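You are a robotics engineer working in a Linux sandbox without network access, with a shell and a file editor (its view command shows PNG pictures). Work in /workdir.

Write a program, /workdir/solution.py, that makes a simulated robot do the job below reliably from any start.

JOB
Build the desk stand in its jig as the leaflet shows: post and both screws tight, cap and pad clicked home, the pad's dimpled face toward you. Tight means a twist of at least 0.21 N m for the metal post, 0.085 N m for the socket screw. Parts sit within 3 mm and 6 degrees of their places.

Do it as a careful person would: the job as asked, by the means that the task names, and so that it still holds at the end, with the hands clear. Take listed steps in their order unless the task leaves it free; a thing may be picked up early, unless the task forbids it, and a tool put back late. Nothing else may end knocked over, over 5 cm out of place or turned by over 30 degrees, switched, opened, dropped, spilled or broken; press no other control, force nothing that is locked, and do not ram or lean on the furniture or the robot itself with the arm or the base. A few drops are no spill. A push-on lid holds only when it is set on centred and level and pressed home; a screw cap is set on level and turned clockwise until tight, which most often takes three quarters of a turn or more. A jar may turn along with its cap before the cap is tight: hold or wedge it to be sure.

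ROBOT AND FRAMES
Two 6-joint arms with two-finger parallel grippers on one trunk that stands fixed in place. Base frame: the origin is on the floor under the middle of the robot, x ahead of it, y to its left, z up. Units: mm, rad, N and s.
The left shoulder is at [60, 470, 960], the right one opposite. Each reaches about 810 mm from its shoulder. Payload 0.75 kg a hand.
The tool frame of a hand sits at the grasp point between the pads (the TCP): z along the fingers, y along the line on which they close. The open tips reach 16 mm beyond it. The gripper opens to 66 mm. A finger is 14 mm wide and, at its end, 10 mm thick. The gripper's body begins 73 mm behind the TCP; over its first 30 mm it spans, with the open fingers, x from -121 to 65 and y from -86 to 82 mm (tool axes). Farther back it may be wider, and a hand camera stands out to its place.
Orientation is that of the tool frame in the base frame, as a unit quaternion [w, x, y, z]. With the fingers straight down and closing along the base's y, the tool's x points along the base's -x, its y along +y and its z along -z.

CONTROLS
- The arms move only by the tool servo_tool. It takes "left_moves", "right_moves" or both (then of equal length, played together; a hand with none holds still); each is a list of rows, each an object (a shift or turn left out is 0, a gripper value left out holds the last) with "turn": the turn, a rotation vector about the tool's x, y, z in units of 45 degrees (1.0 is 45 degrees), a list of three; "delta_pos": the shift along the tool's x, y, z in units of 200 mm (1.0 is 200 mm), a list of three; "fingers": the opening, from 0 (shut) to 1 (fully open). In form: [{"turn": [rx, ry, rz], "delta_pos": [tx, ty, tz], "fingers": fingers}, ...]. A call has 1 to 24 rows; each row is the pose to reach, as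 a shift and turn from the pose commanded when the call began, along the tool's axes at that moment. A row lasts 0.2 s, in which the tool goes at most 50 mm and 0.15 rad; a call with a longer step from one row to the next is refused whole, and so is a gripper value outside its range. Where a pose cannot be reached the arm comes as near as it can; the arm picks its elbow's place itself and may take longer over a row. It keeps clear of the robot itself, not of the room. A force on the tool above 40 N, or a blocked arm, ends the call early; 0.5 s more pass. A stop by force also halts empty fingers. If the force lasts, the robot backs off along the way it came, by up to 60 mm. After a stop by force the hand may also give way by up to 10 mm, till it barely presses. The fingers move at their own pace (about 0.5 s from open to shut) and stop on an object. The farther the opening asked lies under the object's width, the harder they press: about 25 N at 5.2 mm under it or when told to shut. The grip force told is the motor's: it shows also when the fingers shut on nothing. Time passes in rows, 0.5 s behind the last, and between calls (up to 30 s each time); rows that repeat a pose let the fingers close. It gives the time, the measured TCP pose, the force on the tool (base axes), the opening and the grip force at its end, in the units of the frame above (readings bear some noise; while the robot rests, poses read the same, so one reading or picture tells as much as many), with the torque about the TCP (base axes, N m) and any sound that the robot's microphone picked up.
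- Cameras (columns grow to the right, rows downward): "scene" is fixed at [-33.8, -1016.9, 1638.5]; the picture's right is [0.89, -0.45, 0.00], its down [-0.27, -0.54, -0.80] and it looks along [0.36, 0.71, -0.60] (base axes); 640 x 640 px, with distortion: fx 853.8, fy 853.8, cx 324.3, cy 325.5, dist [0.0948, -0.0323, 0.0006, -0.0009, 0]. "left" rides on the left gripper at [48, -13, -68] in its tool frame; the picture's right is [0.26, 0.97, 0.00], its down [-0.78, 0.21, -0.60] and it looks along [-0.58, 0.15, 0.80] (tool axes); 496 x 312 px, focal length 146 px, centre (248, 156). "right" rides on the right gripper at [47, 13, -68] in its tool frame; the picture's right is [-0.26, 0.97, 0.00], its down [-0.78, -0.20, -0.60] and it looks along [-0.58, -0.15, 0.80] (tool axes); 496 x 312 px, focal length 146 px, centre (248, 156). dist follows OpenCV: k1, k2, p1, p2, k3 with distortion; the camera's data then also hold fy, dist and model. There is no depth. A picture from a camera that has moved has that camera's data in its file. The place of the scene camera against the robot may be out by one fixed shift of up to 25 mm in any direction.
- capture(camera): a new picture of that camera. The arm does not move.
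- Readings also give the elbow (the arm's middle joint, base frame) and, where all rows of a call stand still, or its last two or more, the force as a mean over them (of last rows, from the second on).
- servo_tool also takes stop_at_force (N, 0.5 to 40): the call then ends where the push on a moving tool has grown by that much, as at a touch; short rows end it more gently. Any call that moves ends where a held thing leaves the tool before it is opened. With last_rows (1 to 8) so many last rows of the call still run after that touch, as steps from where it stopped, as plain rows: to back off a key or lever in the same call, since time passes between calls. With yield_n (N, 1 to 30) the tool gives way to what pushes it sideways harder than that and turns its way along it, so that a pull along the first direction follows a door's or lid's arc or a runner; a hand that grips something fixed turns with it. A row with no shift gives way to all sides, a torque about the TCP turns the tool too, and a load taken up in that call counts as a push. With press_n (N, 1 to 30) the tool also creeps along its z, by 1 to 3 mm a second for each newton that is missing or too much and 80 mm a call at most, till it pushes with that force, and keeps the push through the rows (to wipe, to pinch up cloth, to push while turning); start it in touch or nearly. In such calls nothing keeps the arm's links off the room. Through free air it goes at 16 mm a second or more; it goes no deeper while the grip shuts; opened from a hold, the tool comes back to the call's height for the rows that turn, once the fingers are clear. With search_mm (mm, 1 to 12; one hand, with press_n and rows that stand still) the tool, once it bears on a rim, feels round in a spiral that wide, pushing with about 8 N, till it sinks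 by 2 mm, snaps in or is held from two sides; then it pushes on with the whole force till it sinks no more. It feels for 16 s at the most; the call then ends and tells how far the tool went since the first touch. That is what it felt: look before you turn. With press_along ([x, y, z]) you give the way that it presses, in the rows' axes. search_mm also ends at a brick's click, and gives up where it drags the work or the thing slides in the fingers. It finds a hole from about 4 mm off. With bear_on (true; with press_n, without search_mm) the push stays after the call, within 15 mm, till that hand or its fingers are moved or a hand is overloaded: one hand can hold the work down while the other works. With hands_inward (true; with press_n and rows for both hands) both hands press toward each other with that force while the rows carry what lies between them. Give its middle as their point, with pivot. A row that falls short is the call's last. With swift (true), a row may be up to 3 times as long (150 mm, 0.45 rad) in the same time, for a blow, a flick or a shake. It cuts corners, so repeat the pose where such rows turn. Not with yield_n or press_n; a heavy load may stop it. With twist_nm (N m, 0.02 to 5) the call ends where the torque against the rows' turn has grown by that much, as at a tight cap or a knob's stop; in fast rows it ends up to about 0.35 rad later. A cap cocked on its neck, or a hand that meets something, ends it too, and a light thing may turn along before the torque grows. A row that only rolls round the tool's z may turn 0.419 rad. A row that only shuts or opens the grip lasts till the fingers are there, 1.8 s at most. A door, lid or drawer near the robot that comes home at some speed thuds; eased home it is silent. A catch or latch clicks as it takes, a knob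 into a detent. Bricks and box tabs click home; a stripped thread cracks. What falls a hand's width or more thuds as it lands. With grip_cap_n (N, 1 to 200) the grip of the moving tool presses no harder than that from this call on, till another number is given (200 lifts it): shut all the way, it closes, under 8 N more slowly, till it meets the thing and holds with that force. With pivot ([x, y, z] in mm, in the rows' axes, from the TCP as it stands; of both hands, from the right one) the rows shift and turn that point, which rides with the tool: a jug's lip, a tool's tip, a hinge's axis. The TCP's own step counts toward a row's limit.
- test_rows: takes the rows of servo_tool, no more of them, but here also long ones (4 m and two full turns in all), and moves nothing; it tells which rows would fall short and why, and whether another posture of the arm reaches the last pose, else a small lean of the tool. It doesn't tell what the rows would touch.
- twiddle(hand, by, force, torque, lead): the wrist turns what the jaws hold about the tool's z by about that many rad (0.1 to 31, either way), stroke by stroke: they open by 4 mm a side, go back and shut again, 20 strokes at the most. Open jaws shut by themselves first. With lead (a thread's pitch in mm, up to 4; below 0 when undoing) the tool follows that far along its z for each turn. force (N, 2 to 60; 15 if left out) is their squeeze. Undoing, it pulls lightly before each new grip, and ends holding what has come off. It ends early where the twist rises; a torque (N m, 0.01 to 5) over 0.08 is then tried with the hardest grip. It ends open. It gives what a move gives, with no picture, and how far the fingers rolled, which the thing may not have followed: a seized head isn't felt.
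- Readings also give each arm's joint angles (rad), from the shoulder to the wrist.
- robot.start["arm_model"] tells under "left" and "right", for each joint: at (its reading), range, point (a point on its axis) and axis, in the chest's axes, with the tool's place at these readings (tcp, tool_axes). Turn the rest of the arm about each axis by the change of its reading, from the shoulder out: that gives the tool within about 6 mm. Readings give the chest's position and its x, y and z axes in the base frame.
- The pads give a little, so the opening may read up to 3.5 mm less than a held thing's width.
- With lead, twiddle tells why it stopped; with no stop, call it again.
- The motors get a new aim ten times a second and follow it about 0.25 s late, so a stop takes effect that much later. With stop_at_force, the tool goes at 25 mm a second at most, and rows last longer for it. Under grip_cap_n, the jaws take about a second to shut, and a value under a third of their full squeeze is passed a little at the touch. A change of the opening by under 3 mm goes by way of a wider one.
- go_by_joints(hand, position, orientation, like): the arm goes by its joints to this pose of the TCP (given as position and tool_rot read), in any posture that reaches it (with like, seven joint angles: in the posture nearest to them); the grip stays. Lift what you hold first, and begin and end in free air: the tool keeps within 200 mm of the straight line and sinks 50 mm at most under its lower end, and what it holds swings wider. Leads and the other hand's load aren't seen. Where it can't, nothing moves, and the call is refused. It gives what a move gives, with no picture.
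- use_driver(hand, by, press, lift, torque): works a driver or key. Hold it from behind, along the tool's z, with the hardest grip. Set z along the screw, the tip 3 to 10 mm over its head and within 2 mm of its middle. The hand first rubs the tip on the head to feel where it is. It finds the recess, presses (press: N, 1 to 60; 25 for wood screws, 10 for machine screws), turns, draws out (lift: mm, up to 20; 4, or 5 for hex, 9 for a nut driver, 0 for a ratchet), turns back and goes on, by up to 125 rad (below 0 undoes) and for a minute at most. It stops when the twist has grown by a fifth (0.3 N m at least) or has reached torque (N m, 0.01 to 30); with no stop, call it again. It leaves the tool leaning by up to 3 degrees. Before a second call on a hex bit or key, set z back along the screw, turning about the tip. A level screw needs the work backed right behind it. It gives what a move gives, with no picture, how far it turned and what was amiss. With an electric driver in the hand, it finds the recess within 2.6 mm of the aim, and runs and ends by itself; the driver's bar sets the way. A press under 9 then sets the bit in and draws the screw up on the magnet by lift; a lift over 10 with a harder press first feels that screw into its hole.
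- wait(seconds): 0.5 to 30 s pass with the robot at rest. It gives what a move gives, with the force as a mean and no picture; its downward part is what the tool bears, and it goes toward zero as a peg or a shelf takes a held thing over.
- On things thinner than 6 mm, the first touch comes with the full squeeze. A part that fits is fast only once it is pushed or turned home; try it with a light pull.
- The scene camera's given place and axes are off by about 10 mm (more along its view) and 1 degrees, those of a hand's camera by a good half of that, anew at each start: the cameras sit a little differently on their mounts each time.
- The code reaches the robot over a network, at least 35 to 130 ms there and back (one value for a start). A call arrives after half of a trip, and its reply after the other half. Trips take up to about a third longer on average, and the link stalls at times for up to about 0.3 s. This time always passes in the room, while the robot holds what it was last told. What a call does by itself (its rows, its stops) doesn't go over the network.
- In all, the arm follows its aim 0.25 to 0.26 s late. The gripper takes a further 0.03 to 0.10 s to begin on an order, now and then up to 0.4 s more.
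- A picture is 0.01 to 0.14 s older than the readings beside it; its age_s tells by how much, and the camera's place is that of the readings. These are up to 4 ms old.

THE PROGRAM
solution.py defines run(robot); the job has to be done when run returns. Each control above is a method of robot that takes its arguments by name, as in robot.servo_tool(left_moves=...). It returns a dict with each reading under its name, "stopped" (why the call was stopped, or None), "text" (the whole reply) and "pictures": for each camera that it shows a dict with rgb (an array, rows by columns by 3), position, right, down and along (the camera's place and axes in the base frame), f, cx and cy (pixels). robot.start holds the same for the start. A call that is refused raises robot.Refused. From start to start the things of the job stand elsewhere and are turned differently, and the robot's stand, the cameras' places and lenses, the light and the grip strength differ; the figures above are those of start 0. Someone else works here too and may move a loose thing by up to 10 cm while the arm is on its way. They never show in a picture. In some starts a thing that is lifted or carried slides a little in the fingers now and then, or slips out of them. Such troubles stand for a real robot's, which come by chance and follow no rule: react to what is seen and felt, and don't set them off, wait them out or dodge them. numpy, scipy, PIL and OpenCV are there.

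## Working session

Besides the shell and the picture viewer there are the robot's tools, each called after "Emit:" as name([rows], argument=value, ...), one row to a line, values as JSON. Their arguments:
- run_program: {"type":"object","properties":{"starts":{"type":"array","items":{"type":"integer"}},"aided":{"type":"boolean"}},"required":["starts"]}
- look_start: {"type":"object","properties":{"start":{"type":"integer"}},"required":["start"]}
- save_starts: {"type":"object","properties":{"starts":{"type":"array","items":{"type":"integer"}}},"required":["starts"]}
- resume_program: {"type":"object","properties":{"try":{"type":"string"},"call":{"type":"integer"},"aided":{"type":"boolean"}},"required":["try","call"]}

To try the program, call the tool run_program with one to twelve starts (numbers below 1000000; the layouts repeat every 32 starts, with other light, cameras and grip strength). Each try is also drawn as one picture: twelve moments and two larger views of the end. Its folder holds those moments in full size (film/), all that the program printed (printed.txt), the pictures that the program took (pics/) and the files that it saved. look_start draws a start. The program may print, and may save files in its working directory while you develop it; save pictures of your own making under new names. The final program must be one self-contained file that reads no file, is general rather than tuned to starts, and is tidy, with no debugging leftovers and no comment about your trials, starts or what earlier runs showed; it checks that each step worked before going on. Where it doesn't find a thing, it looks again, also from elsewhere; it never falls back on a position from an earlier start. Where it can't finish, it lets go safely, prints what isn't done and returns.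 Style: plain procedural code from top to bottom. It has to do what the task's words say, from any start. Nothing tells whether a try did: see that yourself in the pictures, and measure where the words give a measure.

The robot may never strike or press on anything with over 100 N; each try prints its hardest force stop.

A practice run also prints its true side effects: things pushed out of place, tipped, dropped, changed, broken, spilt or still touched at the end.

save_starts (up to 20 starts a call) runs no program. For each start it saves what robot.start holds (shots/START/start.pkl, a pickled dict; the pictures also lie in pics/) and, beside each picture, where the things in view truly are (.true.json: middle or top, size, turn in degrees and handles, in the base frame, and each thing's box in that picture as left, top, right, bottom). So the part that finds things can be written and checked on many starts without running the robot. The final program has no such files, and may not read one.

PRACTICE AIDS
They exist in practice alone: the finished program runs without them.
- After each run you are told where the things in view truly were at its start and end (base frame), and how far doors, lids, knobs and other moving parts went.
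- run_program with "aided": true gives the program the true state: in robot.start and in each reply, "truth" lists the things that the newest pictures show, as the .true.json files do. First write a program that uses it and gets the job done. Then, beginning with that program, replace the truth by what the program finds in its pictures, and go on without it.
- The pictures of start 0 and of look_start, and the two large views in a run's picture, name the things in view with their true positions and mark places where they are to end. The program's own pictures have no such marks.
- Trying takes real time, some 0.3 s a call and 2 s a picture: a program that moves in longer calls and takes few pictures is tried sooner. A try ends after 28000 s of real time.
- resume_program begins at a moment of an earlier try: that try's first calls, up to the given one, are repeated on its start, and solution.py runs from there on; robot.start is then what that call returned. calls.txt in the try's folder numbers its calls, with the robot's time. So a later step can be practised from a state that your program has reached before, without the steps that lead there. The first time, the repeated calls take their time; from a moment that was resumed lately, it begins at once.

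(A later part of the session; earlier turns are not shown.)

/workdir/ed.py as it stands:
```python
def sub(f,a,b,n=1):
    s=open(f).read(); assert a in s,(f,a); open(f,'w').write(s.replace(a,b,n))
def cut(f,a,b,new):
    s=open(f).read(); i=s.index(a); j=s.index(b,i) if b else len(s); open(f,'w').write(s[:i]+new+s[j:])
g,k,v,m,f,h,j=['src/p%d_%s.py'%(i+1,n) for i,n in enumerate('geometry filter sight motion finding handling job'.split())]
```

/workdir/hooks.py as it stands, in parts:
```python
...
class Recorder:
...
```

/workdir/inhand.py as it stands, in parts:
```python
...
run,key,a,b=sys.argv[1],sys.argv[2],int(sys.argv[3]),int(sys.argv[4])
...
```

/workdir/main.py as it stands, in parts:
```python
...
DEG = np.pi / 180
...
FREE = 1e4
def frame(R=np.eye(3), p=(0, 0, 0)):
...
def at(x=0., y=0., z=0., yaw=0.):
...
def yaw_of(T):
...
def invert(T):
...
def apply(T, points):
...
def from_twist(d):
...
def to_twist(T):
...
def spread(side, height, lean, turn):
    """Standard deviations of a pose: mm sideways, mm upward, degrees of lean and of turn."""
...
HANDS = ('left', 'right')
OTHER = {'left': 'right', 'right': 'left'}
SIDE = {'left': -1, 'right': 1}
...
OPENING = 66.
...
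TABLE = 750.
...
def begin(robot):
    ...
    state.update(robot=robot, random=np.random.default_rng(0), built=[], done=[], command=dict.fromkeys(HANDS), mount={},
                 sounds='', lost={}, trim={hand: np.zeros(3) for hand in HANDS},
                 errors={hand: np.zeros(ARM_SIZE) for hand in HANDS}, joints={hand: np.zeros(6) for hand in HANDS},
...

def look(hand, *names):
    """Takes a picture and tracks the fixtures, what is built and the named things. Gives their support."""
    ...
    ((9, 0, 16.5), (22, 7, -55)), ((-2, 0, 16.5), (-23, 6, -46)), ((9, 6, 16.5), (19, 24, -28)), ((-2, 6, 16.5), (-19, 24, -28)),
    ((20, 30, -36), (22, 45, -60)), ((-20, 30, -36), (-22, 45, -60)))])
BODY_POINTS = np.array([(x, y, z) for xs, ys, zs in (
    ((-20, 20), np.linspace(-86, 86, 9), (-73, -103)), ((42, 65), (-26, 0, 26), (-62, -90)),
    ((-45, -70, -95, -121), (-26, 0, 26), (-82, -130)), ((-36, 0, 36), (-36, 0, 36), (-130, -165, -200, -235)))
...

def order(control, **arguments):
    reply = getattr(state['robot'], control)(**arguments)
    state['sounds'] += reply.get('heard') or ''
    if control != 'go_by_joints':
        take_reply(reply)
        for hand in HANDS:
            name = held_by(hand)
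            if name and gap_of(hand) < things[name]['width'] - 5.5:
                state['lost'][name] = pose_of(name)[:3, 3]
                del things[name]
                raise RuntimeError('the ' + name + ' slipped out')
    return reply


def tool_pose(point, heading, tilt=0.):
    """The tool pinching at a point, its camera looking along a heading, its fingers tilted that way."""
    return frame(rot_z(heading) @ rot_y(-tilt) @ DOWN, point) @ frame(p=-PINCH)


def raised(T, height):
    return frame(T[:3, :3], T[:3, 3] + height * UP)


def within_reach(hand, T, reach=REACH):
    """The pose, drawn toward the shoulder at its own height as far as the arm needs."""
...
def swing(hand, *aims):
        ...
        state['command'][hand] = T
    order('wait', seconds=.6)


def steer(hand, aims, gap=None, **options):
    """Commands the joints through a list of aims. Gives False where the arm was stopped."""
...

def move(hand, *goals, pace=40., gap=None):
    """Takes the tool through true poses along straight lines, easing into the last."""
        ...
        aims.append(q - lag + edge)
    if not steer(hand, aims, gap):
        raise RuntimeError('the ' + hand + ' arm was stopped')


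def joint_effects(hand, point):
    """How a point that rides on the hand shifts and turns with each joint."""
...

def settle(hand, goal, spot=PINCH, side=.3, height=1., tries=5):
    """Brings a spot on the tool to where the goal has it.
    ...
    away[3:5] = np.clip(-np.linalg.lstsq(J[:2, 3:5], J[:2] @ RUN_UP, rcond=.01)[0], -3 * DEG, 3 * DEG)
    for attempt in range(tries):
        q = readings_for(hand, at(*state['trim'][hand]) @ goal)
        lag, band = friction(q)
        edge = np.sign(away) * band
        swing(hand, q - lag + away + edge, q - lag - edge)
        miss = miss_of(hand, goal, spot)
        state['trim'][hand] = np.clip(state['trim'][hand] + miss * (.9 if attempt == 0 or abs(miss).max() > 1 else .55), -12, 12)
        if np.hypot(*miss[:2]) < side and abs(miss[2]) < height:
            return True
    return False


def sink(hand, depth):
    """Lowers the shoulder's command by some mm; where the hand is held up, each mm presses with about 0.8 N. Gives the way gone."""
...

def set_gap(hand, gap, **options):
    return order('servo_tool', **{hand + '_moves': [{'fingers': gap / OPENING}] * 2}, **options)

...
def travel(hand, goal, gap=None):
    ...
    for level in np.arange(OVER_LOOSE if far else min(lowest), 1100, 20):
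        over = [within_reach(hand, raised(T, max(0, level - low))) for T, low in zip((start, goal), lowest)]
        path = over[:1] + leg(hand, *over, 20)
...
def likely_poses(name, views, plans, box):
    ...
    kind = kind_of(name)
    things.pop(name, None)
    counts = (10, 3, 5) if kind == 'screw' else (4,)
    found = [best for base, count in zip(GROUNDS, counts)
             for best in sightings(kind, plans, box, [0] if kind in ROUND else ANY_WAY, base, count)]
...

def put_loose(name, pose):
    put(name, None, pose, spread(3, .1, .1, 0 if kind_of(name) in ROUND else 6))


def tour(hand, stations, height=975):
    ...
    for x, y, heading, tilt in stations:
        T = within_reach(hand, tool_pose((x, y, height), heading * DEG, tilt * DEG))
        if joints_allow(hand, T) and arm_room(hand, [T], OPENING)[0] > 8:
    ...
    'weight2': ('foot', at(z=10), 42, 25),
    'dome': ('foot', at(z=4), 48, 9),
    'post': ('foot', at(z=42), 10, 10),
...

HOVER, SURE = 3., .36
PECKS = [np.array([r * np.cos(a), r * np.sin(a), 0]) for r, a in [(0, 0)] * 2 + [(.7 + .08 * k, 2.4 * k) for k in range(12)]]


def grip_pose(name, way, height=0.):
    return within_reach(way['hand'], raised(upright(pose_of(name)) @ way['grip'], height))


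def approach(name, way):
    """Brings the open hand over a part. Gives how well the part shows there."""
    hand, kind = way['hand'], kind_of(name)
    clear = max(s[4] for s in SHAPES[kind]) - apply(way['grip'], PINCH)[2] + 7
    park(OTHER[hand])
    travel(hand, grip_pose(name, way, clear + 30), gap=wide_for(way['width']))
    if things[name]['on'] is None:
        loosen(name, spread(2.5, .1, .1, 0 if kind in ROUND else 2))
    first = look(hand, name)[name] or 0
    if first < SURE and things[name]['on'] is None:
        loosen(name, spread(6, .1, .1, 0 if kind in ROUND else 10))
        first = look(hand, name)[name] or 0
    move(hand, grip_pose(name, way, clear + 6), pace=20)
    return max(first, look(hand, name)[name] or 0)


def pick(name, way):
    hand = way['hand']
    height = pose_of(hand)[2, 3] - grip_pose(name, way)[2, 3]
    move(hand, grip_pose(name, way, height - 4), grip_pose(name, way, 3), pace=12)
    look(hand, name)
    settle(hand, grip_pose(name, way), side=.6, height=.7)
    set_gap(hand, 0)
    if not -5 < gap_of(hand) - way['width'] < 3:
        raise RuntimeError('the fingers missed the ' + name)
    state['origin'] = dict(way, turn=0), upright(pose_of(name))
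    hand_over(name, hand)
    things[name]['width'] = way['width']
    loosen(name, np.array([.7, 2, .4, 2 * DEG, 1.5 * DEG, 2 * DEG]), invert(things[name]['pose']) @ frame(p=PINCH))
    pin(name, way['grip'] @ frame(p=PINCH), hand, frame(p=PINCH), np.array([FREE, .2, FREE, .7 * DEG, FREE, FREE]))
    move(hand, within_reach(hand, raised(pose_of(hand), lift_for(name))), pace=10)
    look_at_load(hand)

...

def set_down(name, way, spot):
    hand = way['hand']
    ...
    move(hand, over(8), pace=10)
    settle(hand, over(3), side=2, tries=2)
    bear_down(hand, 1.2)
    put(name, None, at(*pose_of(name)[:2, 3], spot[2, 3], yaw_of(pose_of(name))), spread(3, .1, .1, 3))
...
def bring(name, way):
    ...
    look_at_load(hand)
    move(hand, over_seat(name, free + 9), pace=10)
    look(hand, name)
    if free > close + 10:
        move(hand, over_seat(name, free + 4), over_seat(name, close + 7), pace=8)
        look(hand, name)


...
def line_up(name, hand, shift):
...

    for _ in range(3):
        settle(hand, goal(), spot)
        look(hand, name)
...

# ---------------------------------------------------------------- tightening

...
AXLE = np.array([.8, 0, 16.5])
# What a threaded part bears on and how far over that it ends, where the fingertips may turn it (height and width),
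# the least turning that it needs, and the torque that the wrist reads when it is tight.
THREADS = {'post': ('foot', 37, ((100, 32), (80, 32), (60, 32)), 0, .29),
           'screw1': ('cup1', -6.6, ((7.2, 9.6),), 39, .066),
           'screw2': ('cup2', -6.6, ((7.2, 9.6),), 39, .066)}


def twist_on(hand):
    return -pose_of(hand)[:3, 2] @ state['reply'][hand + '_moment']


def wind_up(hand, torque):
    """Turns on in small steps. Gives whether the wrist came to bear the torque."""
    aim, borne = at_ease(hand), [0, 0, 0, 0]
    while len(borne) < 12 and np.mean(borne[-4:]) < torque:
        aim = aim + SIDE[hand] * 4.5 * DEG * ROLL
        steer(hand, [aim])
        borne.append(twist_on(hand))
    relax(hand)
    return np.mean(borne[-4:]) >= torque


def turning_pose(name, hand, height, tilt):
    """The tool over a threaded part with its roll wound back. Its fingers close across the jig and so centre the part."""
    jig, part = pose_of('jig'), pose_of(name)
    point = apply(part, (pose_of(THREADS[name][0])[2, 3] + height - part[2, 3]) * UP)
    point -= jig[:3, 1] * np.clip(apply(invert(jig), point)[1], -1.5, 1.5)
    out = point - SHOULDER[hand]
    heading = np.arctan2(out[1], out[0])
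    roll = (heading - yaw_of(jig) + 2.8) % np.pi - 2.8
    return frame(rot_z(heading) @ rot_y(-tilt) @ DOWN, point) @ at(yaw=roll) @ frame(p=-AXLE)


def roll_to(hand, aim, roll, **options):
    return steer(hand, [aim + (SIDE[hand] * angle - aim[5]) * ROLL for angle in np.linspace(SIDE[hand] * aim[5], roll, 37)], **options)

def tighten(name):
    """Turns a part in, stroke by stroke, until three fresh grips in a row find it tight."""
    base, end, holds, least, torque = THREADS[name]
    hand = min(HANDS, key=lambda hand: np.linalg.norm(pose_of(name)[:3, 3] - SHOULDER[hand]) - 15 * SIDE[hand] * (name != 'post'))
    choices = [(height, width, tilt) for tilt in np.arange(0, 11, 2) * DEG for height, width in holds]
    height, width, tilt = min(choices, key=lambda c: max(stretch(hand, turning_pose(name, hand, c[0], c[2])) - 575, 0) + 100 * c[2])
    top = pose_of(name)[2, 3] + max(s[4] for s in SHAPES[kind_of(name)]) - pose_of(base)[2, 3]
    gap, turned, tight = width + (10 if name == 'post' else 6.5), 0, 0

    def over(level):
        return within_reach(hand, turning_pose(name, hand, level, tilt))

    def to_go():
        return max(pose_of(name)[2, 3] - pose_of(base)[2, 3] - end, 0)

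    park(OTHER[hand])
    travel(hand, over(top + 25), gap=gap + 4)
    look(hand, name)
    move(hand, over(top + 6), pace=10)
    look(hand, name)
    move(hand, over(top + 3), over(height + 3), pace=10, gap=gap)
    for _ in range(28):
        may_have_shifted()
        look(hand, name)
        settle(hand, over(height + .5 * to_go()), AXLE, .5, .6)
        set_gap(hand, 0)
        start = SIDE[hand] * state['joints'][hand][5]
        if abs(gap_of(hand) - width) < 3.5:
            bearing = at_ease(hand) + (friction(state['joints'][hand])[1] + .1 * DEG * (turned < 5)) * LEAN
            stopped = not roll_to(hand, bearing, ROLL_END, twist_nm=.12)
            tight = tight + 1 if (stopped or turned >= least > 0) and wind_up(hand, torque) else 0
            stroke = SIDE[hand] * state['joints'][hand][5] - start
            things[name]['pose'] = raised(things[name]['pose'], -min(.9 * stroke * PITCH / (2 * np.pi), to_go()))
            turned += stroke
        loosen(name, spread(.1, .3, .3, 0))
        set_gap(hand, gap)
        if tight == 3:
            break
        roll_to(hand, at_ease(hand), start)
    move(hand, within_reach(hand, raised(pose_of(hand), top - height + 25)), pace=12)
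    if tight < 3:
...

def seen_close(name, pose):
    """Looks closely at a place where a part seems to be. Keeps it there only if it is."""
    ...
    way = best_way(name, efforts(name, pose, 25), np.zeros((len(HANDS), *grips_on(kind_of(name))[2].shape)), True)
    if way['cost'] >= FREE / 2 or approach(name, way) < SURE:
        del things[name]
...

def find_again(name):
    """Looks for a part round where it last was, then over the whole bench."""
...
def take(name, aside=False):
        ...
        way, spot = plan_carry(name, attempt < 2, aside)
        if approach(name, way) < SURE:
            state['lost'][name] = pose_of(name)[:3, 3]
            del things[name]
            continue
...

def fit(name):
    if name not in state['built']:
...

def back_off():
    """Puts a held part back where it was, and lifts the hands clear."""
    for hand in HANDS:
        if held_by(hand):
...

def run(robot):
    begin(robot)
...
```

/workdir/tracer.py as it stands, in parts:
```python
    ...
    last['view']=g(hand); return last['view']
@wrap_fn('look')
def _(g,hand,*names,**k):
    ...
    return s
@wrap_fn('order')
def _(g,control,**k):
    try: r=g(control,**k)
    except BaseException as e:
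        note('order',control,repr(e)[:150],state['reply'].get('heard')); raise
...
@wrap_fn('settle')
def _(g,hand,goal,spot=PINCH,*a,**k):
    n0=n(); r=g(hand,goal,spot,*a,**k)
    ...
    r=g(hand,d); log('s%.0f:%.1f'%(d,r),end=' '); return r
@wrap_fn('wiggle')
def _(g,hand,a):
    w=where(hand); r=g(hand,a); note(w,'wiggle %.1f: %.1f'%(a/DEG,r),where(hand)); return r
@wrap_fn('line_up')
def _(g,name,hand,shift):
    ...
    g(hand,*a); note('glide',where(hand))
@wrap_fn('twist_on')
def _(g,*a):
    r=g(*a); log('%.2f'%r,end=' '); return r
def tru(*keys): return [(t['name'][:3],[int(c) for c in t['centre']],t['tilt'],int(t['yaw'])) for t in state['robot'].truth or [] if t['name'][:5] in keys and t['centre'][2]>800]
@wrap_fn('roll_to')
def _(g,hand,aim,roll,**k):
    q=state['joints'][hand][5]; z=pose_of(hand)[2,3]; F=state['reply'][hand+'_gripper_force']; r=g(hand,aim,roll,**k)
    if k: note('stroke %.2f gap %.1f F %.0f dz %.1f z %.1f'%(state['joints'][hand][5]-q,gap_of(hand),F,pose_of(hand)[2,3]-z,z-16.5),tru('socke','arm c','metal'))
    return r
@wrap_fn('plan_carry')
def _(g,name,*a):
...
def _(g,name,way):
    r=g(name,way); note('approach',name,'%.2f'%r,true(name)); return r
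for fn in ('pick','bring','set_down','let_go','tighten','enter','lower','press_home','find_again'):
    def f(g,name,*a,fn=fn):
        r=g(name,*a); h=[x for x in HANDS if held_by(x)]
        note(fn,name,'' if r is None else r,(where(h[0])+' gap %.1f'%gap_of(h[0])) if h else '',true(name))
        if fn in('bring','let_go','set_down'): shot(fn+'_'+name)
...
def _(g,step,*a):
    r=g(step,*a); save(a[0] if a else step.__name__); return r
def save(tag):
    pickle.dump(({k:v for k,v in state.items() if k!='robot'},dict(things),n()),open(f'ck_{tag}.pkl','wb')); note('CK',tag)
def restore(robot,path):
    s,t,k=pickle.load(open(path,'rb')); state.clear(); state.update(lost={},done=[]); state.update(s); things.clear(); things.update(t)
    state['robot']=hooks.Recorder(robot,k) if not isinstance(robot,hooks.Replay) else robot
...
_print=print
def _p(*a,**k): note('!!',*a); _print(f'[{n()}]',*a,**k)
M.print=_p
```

```bash
cd /workdir; ./tt.sh 038_start3 377 655 all | cut -c1-140 | head -48; python lg.py 038_start3 383 392
```

```text
[377]   look l dome:0.41 in(17.0 -0.3 40.5) lean(0.6 -0.3) 
[377] pick dome   gap 38.1 est[331 155 775] err(-1.8 1.1 -0.5) tilt 0
[379]   look l dome:0.44 in(16.8 -0.2 40.8) lean(0.1 1.1) (-2.1 -2.8 72.8)
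[381]   look l dome:0.43 in(16.8 -0.2 40.9) lean(-0.0 0.6) (0.4 -0.6 55.4)
[383]   look l dome:0.42 in(16.8 -0.2 40.9) lean(0.2 0.8) (-0.1 -0.8 15.3)
[383] bring dome  (-0.1 -0.8 15.3) gap 38.1 est[363 -95 777] err(-1.3 -0.5 0.7) tilt 1
[383] CK dome_hover
[398]   settle 5 (2.0 2.1 -7.0) trim (-3.5 3.9 -5.3) stretch 554
[399]   look l dome:0.37 in(17.0 -0.1 40.8) lean(-0.5 1.3) (0.5 -0.6 6.5)
[414]   settle 5 (1.2 1.8 -4.0) trim (-3.7 6.1 -8.4) stretch 552
[415]   look l dome:0.35 in(16.8 -0.0 40.9) lean(-1.0 2.7) (0.2 -0.6 7.1)
[430]   settle 5 (-1.4 -2.0 6.0) trim (-1.0 4.2 -8.7) stretch 553
[431]   look l dome:0.41 in(16.9 -0.0 40.7) lean(-0.3 1.7) (-2.3 -3.8 17.9)
[431] (-0.1 -0.8 15.3) lined (-2.3 -3.8 17.9)
s10:1.0 [434]   look l dome:0.40 in(18.3 0.1 39.6) lean(0.8 -1.2) (-1.5 -4.5 18.0)
[449]   settle 5 (1.0 -3.2 4.0) trim (-1.3 6.2 -10.6) stretch 541
[450]   look l dome:0.31 in(18.8 0.1 39.1) lean(-0.5 1.3) (-0.0 -5.0 18.1)
[465]   settle 5 (-0.7 -2.8 4.5) trim (-1.3 6.0 -10.2) stretch 537
[466]   look l dome:0.37 in(19.2 0.1 38.8) lean(-0.3 1.4) (-1.3 -4.5 18.2)
[481]   settle 5 (-1.4 -1.6 4.6) trim (-1.7 4.7 -7.9) stretch 534
[482]   look l dome:0.40 in(19.4 0.1 38.5) lean(-0.4 1.4) (-2.2 -3.6 18.5)
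[482] (-1.5 -4.5 18.0) lined (-2.2 -3.6 18.5)
s11:1.1 [485]   look l dome:0.40 in(21.0 0.1 37.2) lean(1.2 -1.8) (-1.5 -4.6 18.2)
[500]   settle 5 (-0.8 -2.6 5.3) trim (-0.2 5.2 -7.2) stretch 519
[501]   look l dome:0.40 in(20.9 0.1 37.0) lean(-0.5 2.1) (-0.8 -5.0 18.9)
[516]   settle 5 (-0.0 2.1 -1.7) trim (-0.3 0.7 -0.4) stretch 519
[517]   look l dome:0.37 in(20.6 0.1 37.2) lean(-0.6 1.7) (0.6 -0.5 11.9)
[532]   settle 5 (-0.3 -3.7 6.7) trim (-0.7 3.4 -5.4) stretch 520
[533]   look l dome:0.40 in(20.5 0.1 37.2) lean(-0.7 2.0) (-0.3 -5.7 19.0)
[533] (-1.5 -4.6 18.2) lined (-0.3 -5.7 19.0)
s11:1.2 [536]   look l dome:0.39 in(21.5 0.0 36.3) lean(0.6 -0.0) (-0.1 -5.8 18.5)
[551]   settle 5 (1.2 0.9 -2.6) trim (-2.5 3.1 -4.5) stretch 513
[552]   look l dome:0.36 in(21.5 -0.0 36.2) lean(-0.4 1.9) (0.4 -0.7 11.4)
[567]   settle 5 (1.3 0.4 0.4) trim (-8.0 1.9 -6.1) stretch 512
[568]   look l dome:0.39 in(21.5 -0.0 36.2) lean(-0.6 2.1) (0.3 -0.9 12.5)
[583]   settle 5 (-2.0 -3.7 7.6) trim (-4.6 3.4 -9.4) stretch 512
[584]   look l dome:0.41 in(21.4 -0.0 36.2) lean(-1.0 1.9) (-2.2 -3.8 20.3)
[584] (-0.1 -5.8 18.5) lined (-2.2 -3.8 20.3)
s12:1.3 [587]   look l dome:0.39 in(22.9 -0.1 34.8) lean(0.5 -1.0) (-1.7 -3.7 19.7)
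[602]   settle 5 (0.4 3.4 -3.8) trim (-5.0 2.7 -5.0) stretch 504
[603]   look l dome:0.35 in(23.4 -0.1 34.3) lean(0.4 1.2) (-0.6 0.6 10.6)
[618]   settle 5 (-0.8 -3.8 7.3) trim (-6.8 0.6 -6.4) stretch 500
[619]   look l dome:0.40 in(23.5 -0.1 34.0) lean(-0.5 1.5) (-1.3 -5.9 18.8)
[634]   settle 5 (0.5 2.3 -2.8) trim (-7.8 -0.1 -3.9) stretch 499
[635]   look l dome:0.32 in(23.7 -0.2 33.7) lean(-0.5 1.3) (0.1 -0.3 11.0)
[635] (-1.7 -3.7 19.7) lined (0.1 -0.3 11.0)
s3:3.2 s2:1.2 s2:1.2 [641] enter dome True (1.8 0.6 5.5) gap 37.0 est[364 -94 767] err(0.3 0.0 -0.5) tilt 0
s2:2.0 s2:1.1 s2:1.8 s2:0.7 s2:0.1 [651] lower dome True (2.1 0.5 -0.2) gap 37.0 est[365 -94 761] err(-0.4 -0.1 -1.2) tilt 0
384 go_by l 0 (array([356. , -99.7, 830.8]), [1.11, 0.88, 1.03, -0.1, 0.78, 0.06], 38.1, [3.6, -5.8, -3.8], '')
385 go_by l 0 (array([ 355.8, -102.1,  826.3]), [1.11, 0.88, 1.04, -0.07, 0.74, 0.04], 38.1, [1.4, -3.6, 8.1], '')
386 wait l 0 (array([ 356. , -102.3,  826.3]), [1.11, 0.88, 1.04, -0.07, 0.74, 0.04], 38.1, [1.2, -2.7, 9.9], '')
387 go_by l 0 (array([356.6, -97.1, 826.6]), [1.11, 0.88, 1.04, -0.11, 0.76, 0.06], 38.1, [3.5, -5.3, -4.4], '')
388 go_by l 0 (array([357.6, -98.2, 819.2]), [1.1, 0.88, 1.06, -0.08, 0.72, 0.04], 38.1, [1.9, -4.3, 1.7], '')
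389 wait l 0 (array([357.7, -98. , 818.4]), [1.1, 0.88, 1.06, -0.08, 0.72, 0.04], 38.1, [1.6, -3.7, 2.8], '')
390 go_by l 0 (array([356. , -96.9, 827.5]), [1.11, 0.87, 1.04, -0.1, 0.77, 0.06], 38.1, [0.6, -0.5, -5.5], '')
391 go_by l 0 (array([ 354.2, -101.6,  826.1]), [1.11, 0.87, 1.05, -0.08, 0.73, 0.05], 38.1, [0.7, -4.2, 10.1], '')
392 wait l 0 (array([ 354.4, -101.9,  826.1]), [1.11, 0.87, 1.05, -0.08, 0.73, 0.05], 38.1, [2.1, -4.3, 9.5], '')
```

```bash
cd /workdir; cp -r src src_ctx6
cat > e1.py <<'EOF'
from ed import *
# ---- sight
cut(v,'def look(hand, *names):',None,'''def support_of(view, name, least=.25):
    found = track(view, name, least) if name in things else None
    return found['support'] if found else 0.


def track_all(view, name):
    """Tracks the fixtures, what is built and one more thing. Gives how well that one shows."""
    for other in (*FIXTURES, *state['built']):
        if other != name:
            support_of(view, other)
    return support_of(view, name)


def look(hand, name):
    return track_all(snapshot(hand), name)


''')
# ---- motion
sub(m,'''    ((20, 30, -36), (22, 45, -60)), ((-20, 30, -36), (-22, 45, -60)))])''','''    ((20, 30, -36), (22, 45, -60)), ((-20, 30, -36), (-22, 45, -60)), ((3, 12, 2), (0, 45, -60)))])''')
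sub(m,"((-20, 20), np.linspace(-86, 86, 9)","((-20, 0, 20), np.linspace(-86, 86, 9)")
sub(m,"state['lost'][name] = pose_of(name)[:3, 3]","state['lost'][name] = pose_of(name)")
cut(m,'def steer(','def move(','''def steer(hand, aims, gap=None):
    """Commands the joints through a list of aims."""
    if state['command'][hand] is None:
        swing(hand, at_ease(hand))
    poses = [state['command'][hand]]
    for q in aims:
        T = within_reach(hand, chain(hand, q)[0], REACH + 5)
        start, step = poses[-1], to_twist(invert(poses[-1]) @ T)
        turn = .41 if abs(step[:5]).max() < 1e-7 else .147
        count = int(1 + max(np.linalg.norm(step[:3]) / 49, np.linalg.norm(step[3:]) / turn))
        poses += [start @ from_twist(step * (k + 1) / count) for k in range(count)]
    state['command'][hand] = None
    while len(poses) > 1:
        shifts = [to_twist(invert(poses[0]) @ T) for T in poses[1:25]]
        count = next((k + 1 for k, d in enumerate(shifts) if np.linalg.norm(d[3:]) > 2.7), len(shifts))
        rows = [{'delta_pos': (d[:3] / 200).tolist(), 'turn': (d[3:] / (45 * DEG)).tolist()} for d in shifts[:count]]
        if gap is not None:
            rows[0]['fingers'] = gap / OPENING
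        reply = order('servo_tool', **{hand + '_moves': rows})
        if reply['stopped']:
            raise RuntimeError('the ' + hand + ' arm was stopped')
        if 'out of reach' in reply['text']:
            return swing(hand, at_ease(hand))
        del poses[:count]
    state['command'][hand] = poses[0]


''')
sub(m,'''    if not steer(hand, aims, gap):
        raise RuntimeError('the ' + hand + ' arm was stopped')
''','''    steer(hand, aims, gap)
    if np.linalg.norm((pose_of(hand) - within_reach(hand, goals[-1], REACH + 5))[:3, 3]) > 18:
        swing(hand, at_ease(hand))
        raise RuntimeError('the ' + hand + ' arm fell short')
''')
sub(m,"def settle(hand, goal, spot=PINCH, side=.3, height=1., tries=5):","def settle(hand, goal, spot, side, height, tries):")
cut(m,"    for attempt in range(tries):","def sink(",'''    for attempt in range(tries):
        if is_at(hand, goal, spot, side, height):
            break
        q = readings_for(hand, at(*state['trim'][hand]) @ goal)
        lag, band = friction(q)
        edge = np.sign(away) * band
        swing(hand, q - lag + away + edge, q - lag - edge)
        miss = miss_of(hand, goal, spot)
        state['trim'][hand] = np.clip(state['trim'][hand] + miss * (.85 if abs(miss).max() > 1 else .55), -5, 5)


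''')
sub(m,'def settle(','''def is_at(hand, goal, spot, side, height):
    miss = miss_of(hand, goal, spot)
    return np.hypot(*miss[:2]) < side and abs(miss[2]) < height and np.trace(goal[:3, :3].T @ pose_of(hand)[:3, :3]) > 2.9993


def settle(''')
sub(m,"    order('wait', seconds=.6)","    order('wait', seconds=.5)")
sub(m,'''def set_gap(hand, gap, **options):
    return order('servo_tool', **{hand + '_moves': [{'fingers': gap / OPENING}] * 2}, **options)''','''def set_gap(hand, gap):
    order('servo_tool', **{hand + '_moves': [{'fingers': gap / OPENING}] * 2})''')
sub(m,"over = [within_reach(hand, raised(T, max(0, level - low))) for T, low in zip((start, goal), lowest)]",
"over = [within_reach(hand, raised(T, max(0, level - low)), max(584, stretch(hand, T))) for T, low in zip((start, goal), lowest)]")
sub(f,"T = within_reach(hand, tool_pose((x, y, height), heading * DEG, tilt * DEG))","T = within_reach(hand, tool_pose((x, y, height), heading * DEG, tilt * DEG), 584)")
# ---- handling
sub(h,"'dome': ('foot', at(z=4), 48, 9),","'dome': ('foot', at(z=4), 48, 18.5),")
cut(h,'HOVER, SURE = 3., .36','def set_down(','''HOVER, SURE = 3., .36
PECKS = [np.array([r * np.cos(a), r * np.sin(a), 0]) for r, a in [(0, 0)] * 2 + [(.7 + .12 * k, 2.4 * k) for k in range(7)]]
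SMALL, STURDY = ('nylon', 'cup', 'screw'), ('foot', 'weight', 'dome', 'post', 'sleeve', 'collar', 'cap')
CREEP, SLIDE = np.array([.5, .1, .5, .5 * DEG, 3 * DEG, .5 * DEG]), np.array([2.5, .1, 2.5, 1.5 * DEG, 7 * DEG, 4 * DEG])


def grip_pose(name, way, height=0.):
    return within_reach(way['hand'], raised(upright(pose_of(name)) @ way['grip'], height))


def approach(name, way):
    """Brings the open hand over a part. Gives whether the part is there."""
    hand, kind, loose = way['hand'], kind_of(name), things[name]['on'] is None
    clear = max(s[4] for s in SHAPES[kind]) - apply(way['grip'], PINCH)[2] + 7
    park(OTHER[hand])
    travel(hand, grip_pose(name, way, clear + 30), gap=wide_for(way['width']))
    for side, turn in ((2.5, 2), (6, 10)):
        if loose:
            loosen(name, spread(side, .1, .1, turn * (kind not in ROUND)))
        support = look(hand, name)
        if support > SURE or not loose:
            break
    if support > .15:
        move(hand, grip_pose(name, way, clear + 6), pace=20)
        support = look(hand, name)
    return support > (SURE if loose else .25)


def pick(name, way):
    hand, slack = way['hand'], .65 if kind_of(name) in SMALL else 1.1
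    height = pose_of(hand)[2, 3] - grip_pose(name, way)[2, 3]
    move(hand, grip_pose(name, way, height - 4), grip_pose(name, way, 3), pace=12)
    look(hand, name)
    settle(hand, grip_pose(name, way), PINCH, 1.2 * slack, slack, 5)
    set_gap(hand, 0)
    if not -5 < gap_of(hand) - way['width'] < 3:
        raise RuntimeError('the fingers missed the ' + name)
    state['origin'] = dict(way, turn=0), upright(pose_of(name))
    hand_over(name, hand)
    things[name]['width'] = way['width']
    loosen(name, np.array([.7, 2, .4, 2 * DEG, 1.5 * DEG, 2 * DEG]), invert(things[name]['pose']) @ frame(p=PINCH))
    pin(name, way['grip'] @ frame(p=PINCH), hand, frame(p=PINCH), np.array([FREE, .2, FREE, .7 * DEG, FREE, FREE]))
    move(hand, within_reach(hand, raised(pose_of(hand), lift_for(name))), pace=10)
    look_at_load(hand)


def look_at_load(hand, jolt=1.):
    """Looks how the held part lies in the fingers. It creeps a little with each jolt, and it may have slid."""
    name, view = held_by(hand), snapshot(hand)
    pinch = invert(things[name]['pose']) @ frame(p=PINCH)
    loosen(name, jolt * CREEP, pinch)
    loosen(name, spread(0, 0, 0, jolt * {'foot': 4, 'collar': 2}.get(name, 0)), frame(p=pinch[:3, 3]))
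    cov, unmoved = state['cov'].copy(), support_of(view, name, FREE)
    loosen(name, SLIDE, pinch)
    if support_of(view, name, FREE) < unmoved + .05:
        state['cov'] = cov
    track_all(view, name)


def bear_down(hand, push, way, held_up=0.):
    """Sinks by a way at most, until the hand is held up by a push. Gives the mm of command by which it is held up."""
    floor = apply(pose_of(hand), PINCH)[2] - way
    while held_up < push / STIFFNESS and way > 0:
        step = min(way + 1.5, 2 + push / STIFFNESS - held_up, 6)
        held_up += step - sink(hand, step)
        way = apply(pose_of(hand), PINCH)[2] - floor
    return held_up


def open_and_rise(hand, width):
    set_gap(hand, min(OPENING, width + 14))
    move(hand, within_reach(hand, raised(pose_of(hand), 35)), pace=12)


''')
sub(h,'''    settle(hand, over(3), side=2, tries=2)
    bear_down(hand, 1.2)''','''    settle(hand, over(3), PINCH, 3, 1.5, 2)
    bear_down(hand, 1.6, 12)''')
sub(h,'''    move(hand, over_seat(name, free + 9), pace=10)
    look(hand, name)
    if free > close + 10:
        move(hand, over_seat(name, free + 4), over_seat(name, close + 7), pace=8)
        look(hand, name)
''','''    move(hand, over_seat(name, free + 9), pace=10)
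    look_at_load(hand, .3)
    if free > close + 10:
        move(hand, over_seat(name, free + 4), over_seat(name, close + 7), pace=8)
        look_at_load(hand, .3)
''')
cut(h,'''    for _ in range(3):
        settle(hand, goal(), spot)''','# ---------------------------------------------------------------- tightening','''    slack = .7 if kind_of(name) in STURDY else .55
    for tries in (2, 3, 3):
        settle(hand, goal(), spot, .8 * slack, 1.2, tries)
        look_at_load(hand, .1)
        if is_at(hand, goal(), spot, slack, 1.3):
            break


def wiggle(hand, sway, roll):
    """Sways the wrist round in loops and rolls it to and fro while the hand bears down. Gives how far it sank."""
    tip = apply(pose_of(hand), PINCH)
    aim = at_ease(hand) * (1 - LEAN) + joints_for(hand, state['command'][hand]) * LEAN
    bend = np.linalg.pinv(joint_effects(hand, tip)[:2, 3:5], .2)
    steer(hand, [aim + np.clip(min(k, 19 - k) / 4, 0, 1) * np.r_[0, 0, 0, sway * bend @ [np.cos(k), np.sin(k)], roll * np.sin(.65 * k)]
                 for k in range(21)])
    return tip[2] - apply(pose_of(hand), PINCH)[2]


def work_down(name, hand, floor, enough, firm):
    """Bears the part down toward a floor over its seat. Where it catches, a firm hand wiggles it. Gives whether it got low enough."""
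    held_up = 0
    for share in (0, .6, 1) if firm else (0,):
        if share:
            held_up -= wiggle(hand, 7 * share, 3.5 * DEG * share * (kind_of(name) not in ROUND))
        held_up = bear_down(hand, 3.6 if firm else 1.8, above_seat(name)[2] - floor, held_up)
        if above_seat(name)[2] < enough:
            break
    if above_seat(name)[2] > enough - .7:
        may_have_shifted()
        look_at_load(hand)
    return above_seat(name)[2] < enough


def enter(name, hand):
    """Pecks round the seat until the part goes in."""
    close = SEATS[name][3]
    inside = 1.5 if name == 'foot' else close - 3
    for shift in PECKS:
        line_up(name, hand, shift)
        if work_down(name, hand, inside - .8, inside, kind_of(name) in STURDY):
            return True
        if name != 'foot':
            inside = max(inside, min(above_seat(name)[2], close + .5) - 2.6)
    return False


def rest_height(name):
    """How far over its seat a part comes to lie: a tower bears it up where the collar droops."""
    return max(0, apply(pose_of('jig'), FORKS[name])[2] - seat_of(name)[2, 3]) if name in FORKS else 0


def lower(name, hand):
    """Takes the entered part down to its seat. Where it lands beside its fork, it is lifted and set down again."""
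    rest = rest_height(name)
    while above_seat(name)[2] > rest + 13:
        before = above_seat(name)[2]
        glide(hand, over_seat(name, max(before - 14, rest + 9)))
        if before - above_seat(name)[2] < 1.5:
            break
    for nudge in (0, .8, -.8, 0) if name in FORKS else ():
        if work_down(name, hand, rest - 3, rest + 2, True):
            return True
        jig = pose_of('jig')
        fork = apply(invert(seat_of(name)) @ jig, FORKS[name])[0]
        aside = apply(invert(jig) @ pose_of(name), np.array([fork, 0, 0]))[1]
        glide(hand, at(*jig[:3, 1] * (nudge - .5 * aside)) @ over_seat(name, rest + 10))
    return work_down(name, hand, rest - 3, rest + 2, True)


def press_home(name, hand):
    """Presses harder and harder until the part clicks."""
    state['sounds'], held_up = '', 0
    if above_seat(name)[2] > 9:
        glide(hand, over_seat(name, 6))
    while 'snap' not in state['sounds'] and held_up < 28 / STIFFNESS:
        held_up += 3.5 - sink(hand, 3.5)
    return 'snap' in state['sounds']


def is_seated(name, hand, last, least=.3):
    """Looks whether a part that the hand has left at a pose lies on its seat."""
    seat, view, kind = seat_of(name), snapshot(hand), kind_of(name)
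    base = 'jig' if name in FORKS else SEATS[name][0]
    pose = invert(pose_of(base)) @ seat @ at(z=rest_height(name), yaw=yaw_of(invert(seat) @ last))
    put(name, base, pose, spread(.6, .4 if kind == 'cup' else 1.2, 1.5, 0 if kind in ROUND else 4 if name == 'foot' else 2))
    may_have_shifted()
    support, lie = track_all(view, name), to_twist(invert(seat_of(name)) @ pose_of(name))
    if kind in ('cap', 'pad') and state['sounds'].rfind('snap') <= state['sounds'].rfind('pop'):
        return False
    if name == 'foot' and (np.hypot(*lie[3:5]) > 2.2 * DEG or abs(lie[5]) > 4 * DEG):
        return False
    return support > least and np.hypot(*lie[:2]) < 2.5


def let_go(name, way):
    """Opens the hand and looks at the part. Gives whether it lies on its seat."""
    last = pose_of(name)
    hand_over(name, None)
    open_and_rise(way['hand'], way['width'])
    return is_seated(name, way['hand'], last)


''')
cut(h,'# What a threaded part bears on',"def turning_pose",'''# What a threaded part bears on and how far over that it ends, where the fingertips may turn it (height and width),
# how far it surely turns freely, the torque beyond friction that shows it tight, and how many grips must find that.
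THREADS = {'post': ('foot', 37, ((100, 32), (80, 32), (60, 32)), 22, .26, 1),
           'screw1': ('cup1', -6.6, ((7.2, 9.6),), 37, .04, 3),
           'screw2': ('cup2', -6.6, ((7.2, 9.6),), 37, .04, 3)}


def twist_on(hand):
    return -pose_of(hand)[:3, 2] @ state['reply'][hand + '_moment']


def roll_of(hand):
    return SIDE[hand] * state['joints'][hand][5]


def roll_to(hand, aim, roll, pace):
    start = SIDE[hand] * aim[5]
    angles = np.linspace(start, roll, 2 + int(abs(roll - start) / pace))
    steer(hand, [aim + (SIDE[hand] * angle - aim[5]) * ROLL for angle in angles])


def wind_up(hand, torque):
    """Turns on in small steps. Gives whether the wrist came to bear the torque."""
    aim, borne = at_ease(hand), [0, 0, 0, 0]
    while len(borne) < 11 and np.mean(borne[-4:]) < torque or len(borne) < 8:
        aim = aim + SIDE[hand] * 4.5 * DEG * ROLL
        steer(hand, [aim])
        borne.append(twist_on(hand))
    relax(hand)
    return np.mean(borne[-4:]) >= torque


''')
cut(h,'def roll_to(hand, aim, roll, **options):',None,'''def tighten(name):
    """Turns a part in, stroke by stroke. Near the end the strokes go bit by bit, and the wrist feels for the torque."""
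    base, end, holds, free_turn, torque, proofs = THREADS[name]
    hand = min(HANDS, key=lambda hand: np.linalg.norm(pose_of(name)[:3, 3] - SHOULDER[hand]) - 15 * SIDE[hand] * (name != 'post'))
    choices = [(height, width, tilt) for tilt in np.arange(0, 11, 2) * DEG for height, width in holds]
    height, width, tilt = min(choices, key=lambda c: max(stretch(hand, turning_pose(name, hand, c[0], c[2])) - 575, 0) + 100 * c[2])
    top = pose_of(name)[2, 3] + max(s[4] for s in SHAPES[kind_of(name)]) - pose_of(base)[2, 3]
    gap, idle, tight = width + (10 if name == 'post' else 6.5), [.03] * 3, 0
    things[name].setdefault('turned', 0)

    def over(level):
        return within_reach(hand, turning_pose(name, hand, level, tilt))

    def to_go():
        return max(pose_of(name)[2, 3] - pose_of(base)[2, 3] - end, 0)

    park(OTHER[hand])
    travel(hand, over(top + 25), gap=gap + 4)
    look(hand, name)
    move(hand, over(top + 6), pace=10)
    look(hand, name)
    move(hand, over(top + 3), over(height + 3), pace=10, gap=gap)
    for stroke in range(30):
        if stroke % 3 == 0 or tight or not is_at(hand, over(height + .5 * to_go()), AXLE, 1.2, 2):
            may_have_shifted()
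            look(hand, name)
        settle(hand, over(height + .5 * to_go()), AXLE, .8, .9, 4)
        set_gap(hand, 0)
        start, turned = roll_of(hand), things[name]['turned']
        if not -3.5 < gap_of(hand) - width < 2:
            raise RuntimeError('the fingers missed the ' + name)
        while roll_of(hand) < ROLL_END - .1:
            bearing = at_ease(hand) + (friction(state['joints'][hand])[1] + .1 * DEG * (turned < 5)) * LEAN
            roll_to(hand, bearing, min(max(start + free_turn - turned, roll_of(hand) + .8), ROLL_END), .15 if turned < 2 else .3)
            if turned + roll_of(hand) - start < free_turn - 1:
                idle.append(twist_on(hand))
            if twist_on(hand) > np.median(idle) + max(.7 * torque, .1 * (turned < free_turn - 5)):
                break
        feel = roll_of(hand) < ROLL_END - .1 or twist_on(hand) > np.median(idle) + .7 * torque or tight
        tight = tight + 1 if feel and (name == 'post' or turned > free_turn - 3) and wind_up(hand, np.median(idle) + torque) else 0
        things[name]['turned'] += roll_of(hand) - start
        things[name]['pose'] = raised(things[name]['pose'], -min(.92 * (roll_of(hand) - start) * PITCH / (2 * np.pi), to_go()))
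        loosen(name, spread(.1, .3, .3, 0))
        set_gap(hand, gap)
        if tight == proofs:
            break
        roll_to(hand, at_ease(hand), start, .4)
    move(hand, within_reach(hand, raised(pose_of(hand), top - height + 25)), pace=12)
    if tight < proofs:
        raise RuntimeError('the ' + name + ' did not come tight')
    for part, on, place in [('collar', 'post', SEATS['collar'][1])] * (name == 'screw1') + [(name, base, at(z=end))]:
        loosen(part, spread(0, 1, 2, 0))
        pin(part, np.eye(4), on, place @ at(yaw=yaw_of(invert(pose_of(on)) @ pose_of(part))), spread(FREE, .3, .5, FREE))
    look(hand, name)


''')
# ---- job
sub(j,"    if way['cost'] >= FREE / 2 or approach(name, way) < SURE:","    if way['cost'] >= FREE / 2 or not approach(name, way):")
sub(j,'''    things.pop(name, None)
    x, y, _ = middle = state['lost'].pop(name, (450, -80, TABLE))
''','''    x, y, _ = middle = state['lost'].pop(name, at(450, -80, TABLE))[:3, 3]
    if state['dropped'] == name:
        state['dropped'], origin = None, state['origin'][1]
        caught = [seat_of(name) @ at(z=SEATS[name][3])] if is_over_seat(name, middle) else []
        if any(seen_close(name, pose) for pose in caught + [origin] if np.hypot(*(pose[:2, 3] - [x, y])) < 30):
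            return
''')
sub(j,'def find_again(name):','''def is_over_seat(name, point):
    return SEATS[name][0] in ('jig', *state['built']) and np.hypot(*(point - seat_of(name)[:3, 3])[:2]) < 12


def find_again(name):''')
sub(j,'''        if approach(name, way) < SURE:
            state['lost'][name] = pose_of(name)[:3, 3]
''','''        if not approach(name, way):
            state['lost'][name] = pose_of(name)
''')
cut(j,'def fit(name):','def back_off','''def slid_home(name):
    """Looks whether a part that left the fingers over its seat has found the way down by itself."""
    if state['dropped'] != name or not is_over_seat(name, state['lost'][name][:3, 3]):
        return False
    if not is_seated(name, state['origin'][0]['hand'], state['lost'][name], .42):
        del things[name]
    return name in things


def fit(name):
    if name not in state['built'] and not slid_home(name):
        way = take(name)
        hand, kind = way['hand'], kind_of(name)
        for _ in range(2):
            bring(name, way)
            if enter(name, hand) and (kind in SMALL or (press_home if kind in ('cap', 'pad') else lower)(name, hand)):
                break
        else:
            raise RuntimeError('the ' + name + ' did not go home')
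        if not let_go(name, way):
            hand_over(name, None)
            raise RuntimeError('the ' + name + ' is not on its seat')
    state['built'] += [name] * (name not in state['built'])
    if name in THREADS:
        tighten(name)


''')
sub(m,"                state['lost'][name] = pose_of(name)\n","                state['lost'][name], state['dropped'] = pose_of(name), name\n")
sub(k,"sounds='', lost={},","sounds='', lost={}, dropped=None,")
cut(j,"    back_off()\n    for hand in HANDS:\n        park(hand)",None,'''    try:
        persist(withdraw)
    except RuntimeError:
        print('Not done: the hands are not back at the sides')
''')
sub(j,'def run(robot):','''def withdraw():
    back_off()
    for hand in HANDS:
        park(hand)


def run(robot):''')
EOF
python e1.py && cat build.py && python - <<'EOF'
from ed import *
t='tracer.py'
cut(t,"@wrap_fn('look')","@wrap_fn('order')",'''@wrap_fn('track')
def _(g,view,name,least=.25):
    r=g(view,name,least)
    if r and least<1: last.setdefault('sup',{})[name]=r['support']
    if r and least>1: last.setdefault('try',[]).append(r['support'])
    return r
@wrap_fn('track_all')
def _(g,view,name):
    last['sup']={}; s=g(view,name); hand=view['hand']
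    t=' '.join(f"{a}:{b:.2f}" for a,b in last['sup'].items() if a==name or b<.25); last['s']=s
    x=held_by(hand)
    if x: T=things[x]['pose']; t+=f" in{f1(T[:3,3])} lean{f1(pose_of(x)[:2,2]/DEG)} {where(hand)}"
    tr=last.pop('try',[])
    if len(tr)==2 and tr[1]>=tr[0]+.05: note('SLID %.2f>%.2f'%tuple(tr),t,true(name))
    else: note('  look',hand[0],t)
    return s
''')
sub(t,"    try: r=g(control,**k)\n","    if state['reply']['time']>CAP['end']: raise Enough('time')\n    try: r=g(control,**k)\n")
sub(t,"LOG={}\n","LOG={}\nCAP={'end':1e9,'all':2600,'part':520,'troubles':4}\nclass Enough(BaseException): pass\n")
sub(t,"def _(g,hand,goal,spot=PINCH,*a,**k):","def _(g,hand,goal,spot,*a,**k):")
cut(t,"@wrap_fn('wiggle')","@wrap_fn('line_up')",'''@wrap_fn('wiggle')
def _(g,hand,a,b):
    w=where(hand); r=g(hand,a,b); note(w,'wiggle %.1f: %.1f'%(a,r),where(hand)); return r
''')
cut(t,"@wrap_fn('twist_on')","def tru(",'''@wrap_fn('wind_up')
def _(g,hand,torque):
    last['tw']=[]; r=g(hand,torque); note('wind_up %.3f'%torque,r,' '.join('%.2f'%x for x in last.pop('tw'))); return r
@wrap_fn('twist_on')
def _(g,*a):
    r=g(*a); last.get('tw',[]).append(r); return r
''')
cut(t,"@wrap_fn('roll_to')","@wrap_fn('plan_carry')",'''@wrap_fn('roll_to')
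def _(g,hand,aim,roll,pace):
    q=roll_of(hand); z=pose_of(hand)[:3,3]; F=state['reply'][hand+'_gripper_force']; r=g(hand,aim,roll,pace)
    if roll>q: note('stroke %.2f gap %.1f F %.0f d%s z %.1f M %.2f'%(roll_of(hand)-q,gap_of(hand),F,f1(pose_of(hand)[:3,3]-z),z[2]-16.5,twist_on(hand)),tru('socke','arm c','metal'))
    return r
''')
sub(t,"note('approach',name,'%.2f'%r,true(name))","note('approach',name,r,'%.2f'%last['s'],true(name))")
sub(t,"        note(fn,name,'' if r is None else r,","        note(fn,name,'' if r is None else r,'%.2f lie%s'%(last['s'],f1(to_twist(invert(seat_of(name))@pose_of(name))/[1,1,1,DEG,DEG,DEG])) if fn=='let_go' else '',")
sub(t,"    r=g(step,*a); save(a[0] if a else step.__name__); return r","    CAP['end']=min(CAP['all'],state['reply']['time']+CAP['part']*(1.5 if a and a[0] in THREADS else 1))\n    r=g(step,*a); save(a[0] if a else step.__name__); return r")
sub(t,"note('CK',tag)","note('CK',tag,'%.0f %.0f'%(state['reply']['time'],time.time()-T0))")
sub(t,"last={}\n","last={}\nT0=time.time()\n")
sub(t,"state.update(lost={},done=[])","state.update(lost={},done=[],dropped=None)")
sub(t,"def _p(*a,**k): note('!!',*a); _print(f'[{n()}]',*a,**k)","""def _p(*a,**k):
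    note('!!',*a); _print(f'[{n()}]',*a,**k); CAP['troubles']-=1
    if CAP['troubles']<=0: raise Enough('troubles')
def guard(f,*a):
    try: f(*a)
    except Enough as e: note('!! ENOUGH',e); _print('enough',e,n(),len(state['done']))""")
EOF
cat > solution.py <<'EOF'
import sys,os; os.environ['OPENBLAS_NUM_THREADS']='1'; sys.path.insert(0,'/workdir')
import main as M, hooks
import tracer as tr
def run(robot):
    tr.guard(M.run,hooks.Recorder(robot))
EOF
cp solution.py sol_full.py; python build.py; python -m pyflakes main.py 2>/dev/null
```

```text
import glob,sys
src=''.join(open(f).read() for f in sorted(glob.glob('/workdir/src/p*.py')))
open('/workdir/main.py','w').write(src.rstrip()+'\n')
```

```bash
cd /workdir; cat > e2.py <<'EOF'
from ed import *
cut(m,'def order(','def tool_pose','''def order(control, **arguments):
    """Calls the robot. A part that slips out, or an arm that is stopped, ends the step at hand."""
    reply = getattr(state['robot'], control)(**arguments)
    state['sounds'] += reply.get('heard') or ''
    if reply['stopped']:
        state['command'] = dict.fromkeys(HANDS)
    if control != 'go_by_joints' or reply['stopped']:
        take_reply(reply)
        for hand in HANDS:
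            name = held_by(hand)
            if name and (gap_of(hand) < things[name]['width'] - 5.5 or 'left the tool' in (reply['stopped'] or '')):
                lose(name, True)
                raise RuntimeError('the ' + name + ' slipped out')
    if reply['stopped']:
        raise RuntimeError('an arm was stopped')
    return reply


def lose(name, dropped):
    state['lost'][name], state['dropped'] = pose_of(name), name if dropped else None
    del things[name]


''')
sub(m,'''        reply = order('servo_tool', **{hand + '_moves': rows})
        if reply['stopped']:
            raise RuntimeError('the ' + hand + ' arm was stopped')
        if 'out of reach' in reply['text']:
''','''        if 'out of reach' in order('servo_tool', **{hand + '_moves': rows})['text']:
''')
sub(h,"    state['origin'] = dict(way, turn=0), upright(pose_of(name))\n","    state['origin'], state['sounds'] = (dict(way, turn=0), upright(pose_of(name))), ''\n")
sub(h,"    state['sounds'], held_up = '', 0\n","    held_up = 0\n")
sub(j,'''            state['lost'][name] = pose_of(name)
            del things[name]
''','''            lose(name, False)
''')
sub(j,'''            hand_over(name, None)
            raise''','''            lose(name, True)
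            raise''')
sub(j,'''def seen_close(name, pose):''','''def seen_close(name, pose, height=0.):''')
sub(j,'''    put_loose(name, pose)
    way = best_way''','''    put_loose(name, pose)
    loosen(name, spread(0, height, height, 0))
    way = best_way''')
cut(j,"        caught = [seat_of(name)","    hand = min(HANDS",'''        caught = [seat_of(name) @ at(z=z) for z in (SEATS[name][3], 2)] if is_over_seat(name, middle) else []
        if any(seen_close(name, pose, 2.5) for pose in caught) or (np.hypot(*(origin[:3, 3] - middle)[:2]) < 30 and seen_close(name, origin)):
            return
''')
EOF
python e2.py; python build.py; timeout 500 python smoke.py 2500 600; tail -5 /tmp/smoke/trace.txt | cut -c1-200; grep -c . /tmp/smoke/trace.txt
```

```text
 9 s
[43] servo_tool  snap F [0, 0, 0] gap 66.0 
[45] servo_tool  snap F [0, 0, 0] gap 66.0 
[47] servo_tool  snap F [0, 0, 0] gap 66.0 
[49] servo_tool  snap F [0, 0, 0] gap 66.0 
[51] servo_tool  snap F [0, 0, 0] gap 66.0 
29Traceback (most recent call last):
  File "/workdir/main.py", line 1785, in persist
    return step(*arguments)
  File "/workdir/main.py", line 1792, in find_all
    places = iter(survey([view for hand in HANDS for view in tour(hand, STATIONS[hand])])[:7])
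                  ~~~~~~^^^^^^^^^^^^^^^^^^^^^^^^^^^^^^^^^^^^^^^^^^^^^^^^^^^^^^^^^^^^^^^^^
  File "/workdir/main.py", line 1179, in survey
    put(name, None, sightings(name, plans, BENCH, ACROSS, count=1)[0][1], spread(4, .1, .1, 2))
                    ~~~~~~~~~~~~~~~~~~~~~~~~~~~~~~~~~~~~~~~~~~~~~~^^^
IndexError: list index out of range
```

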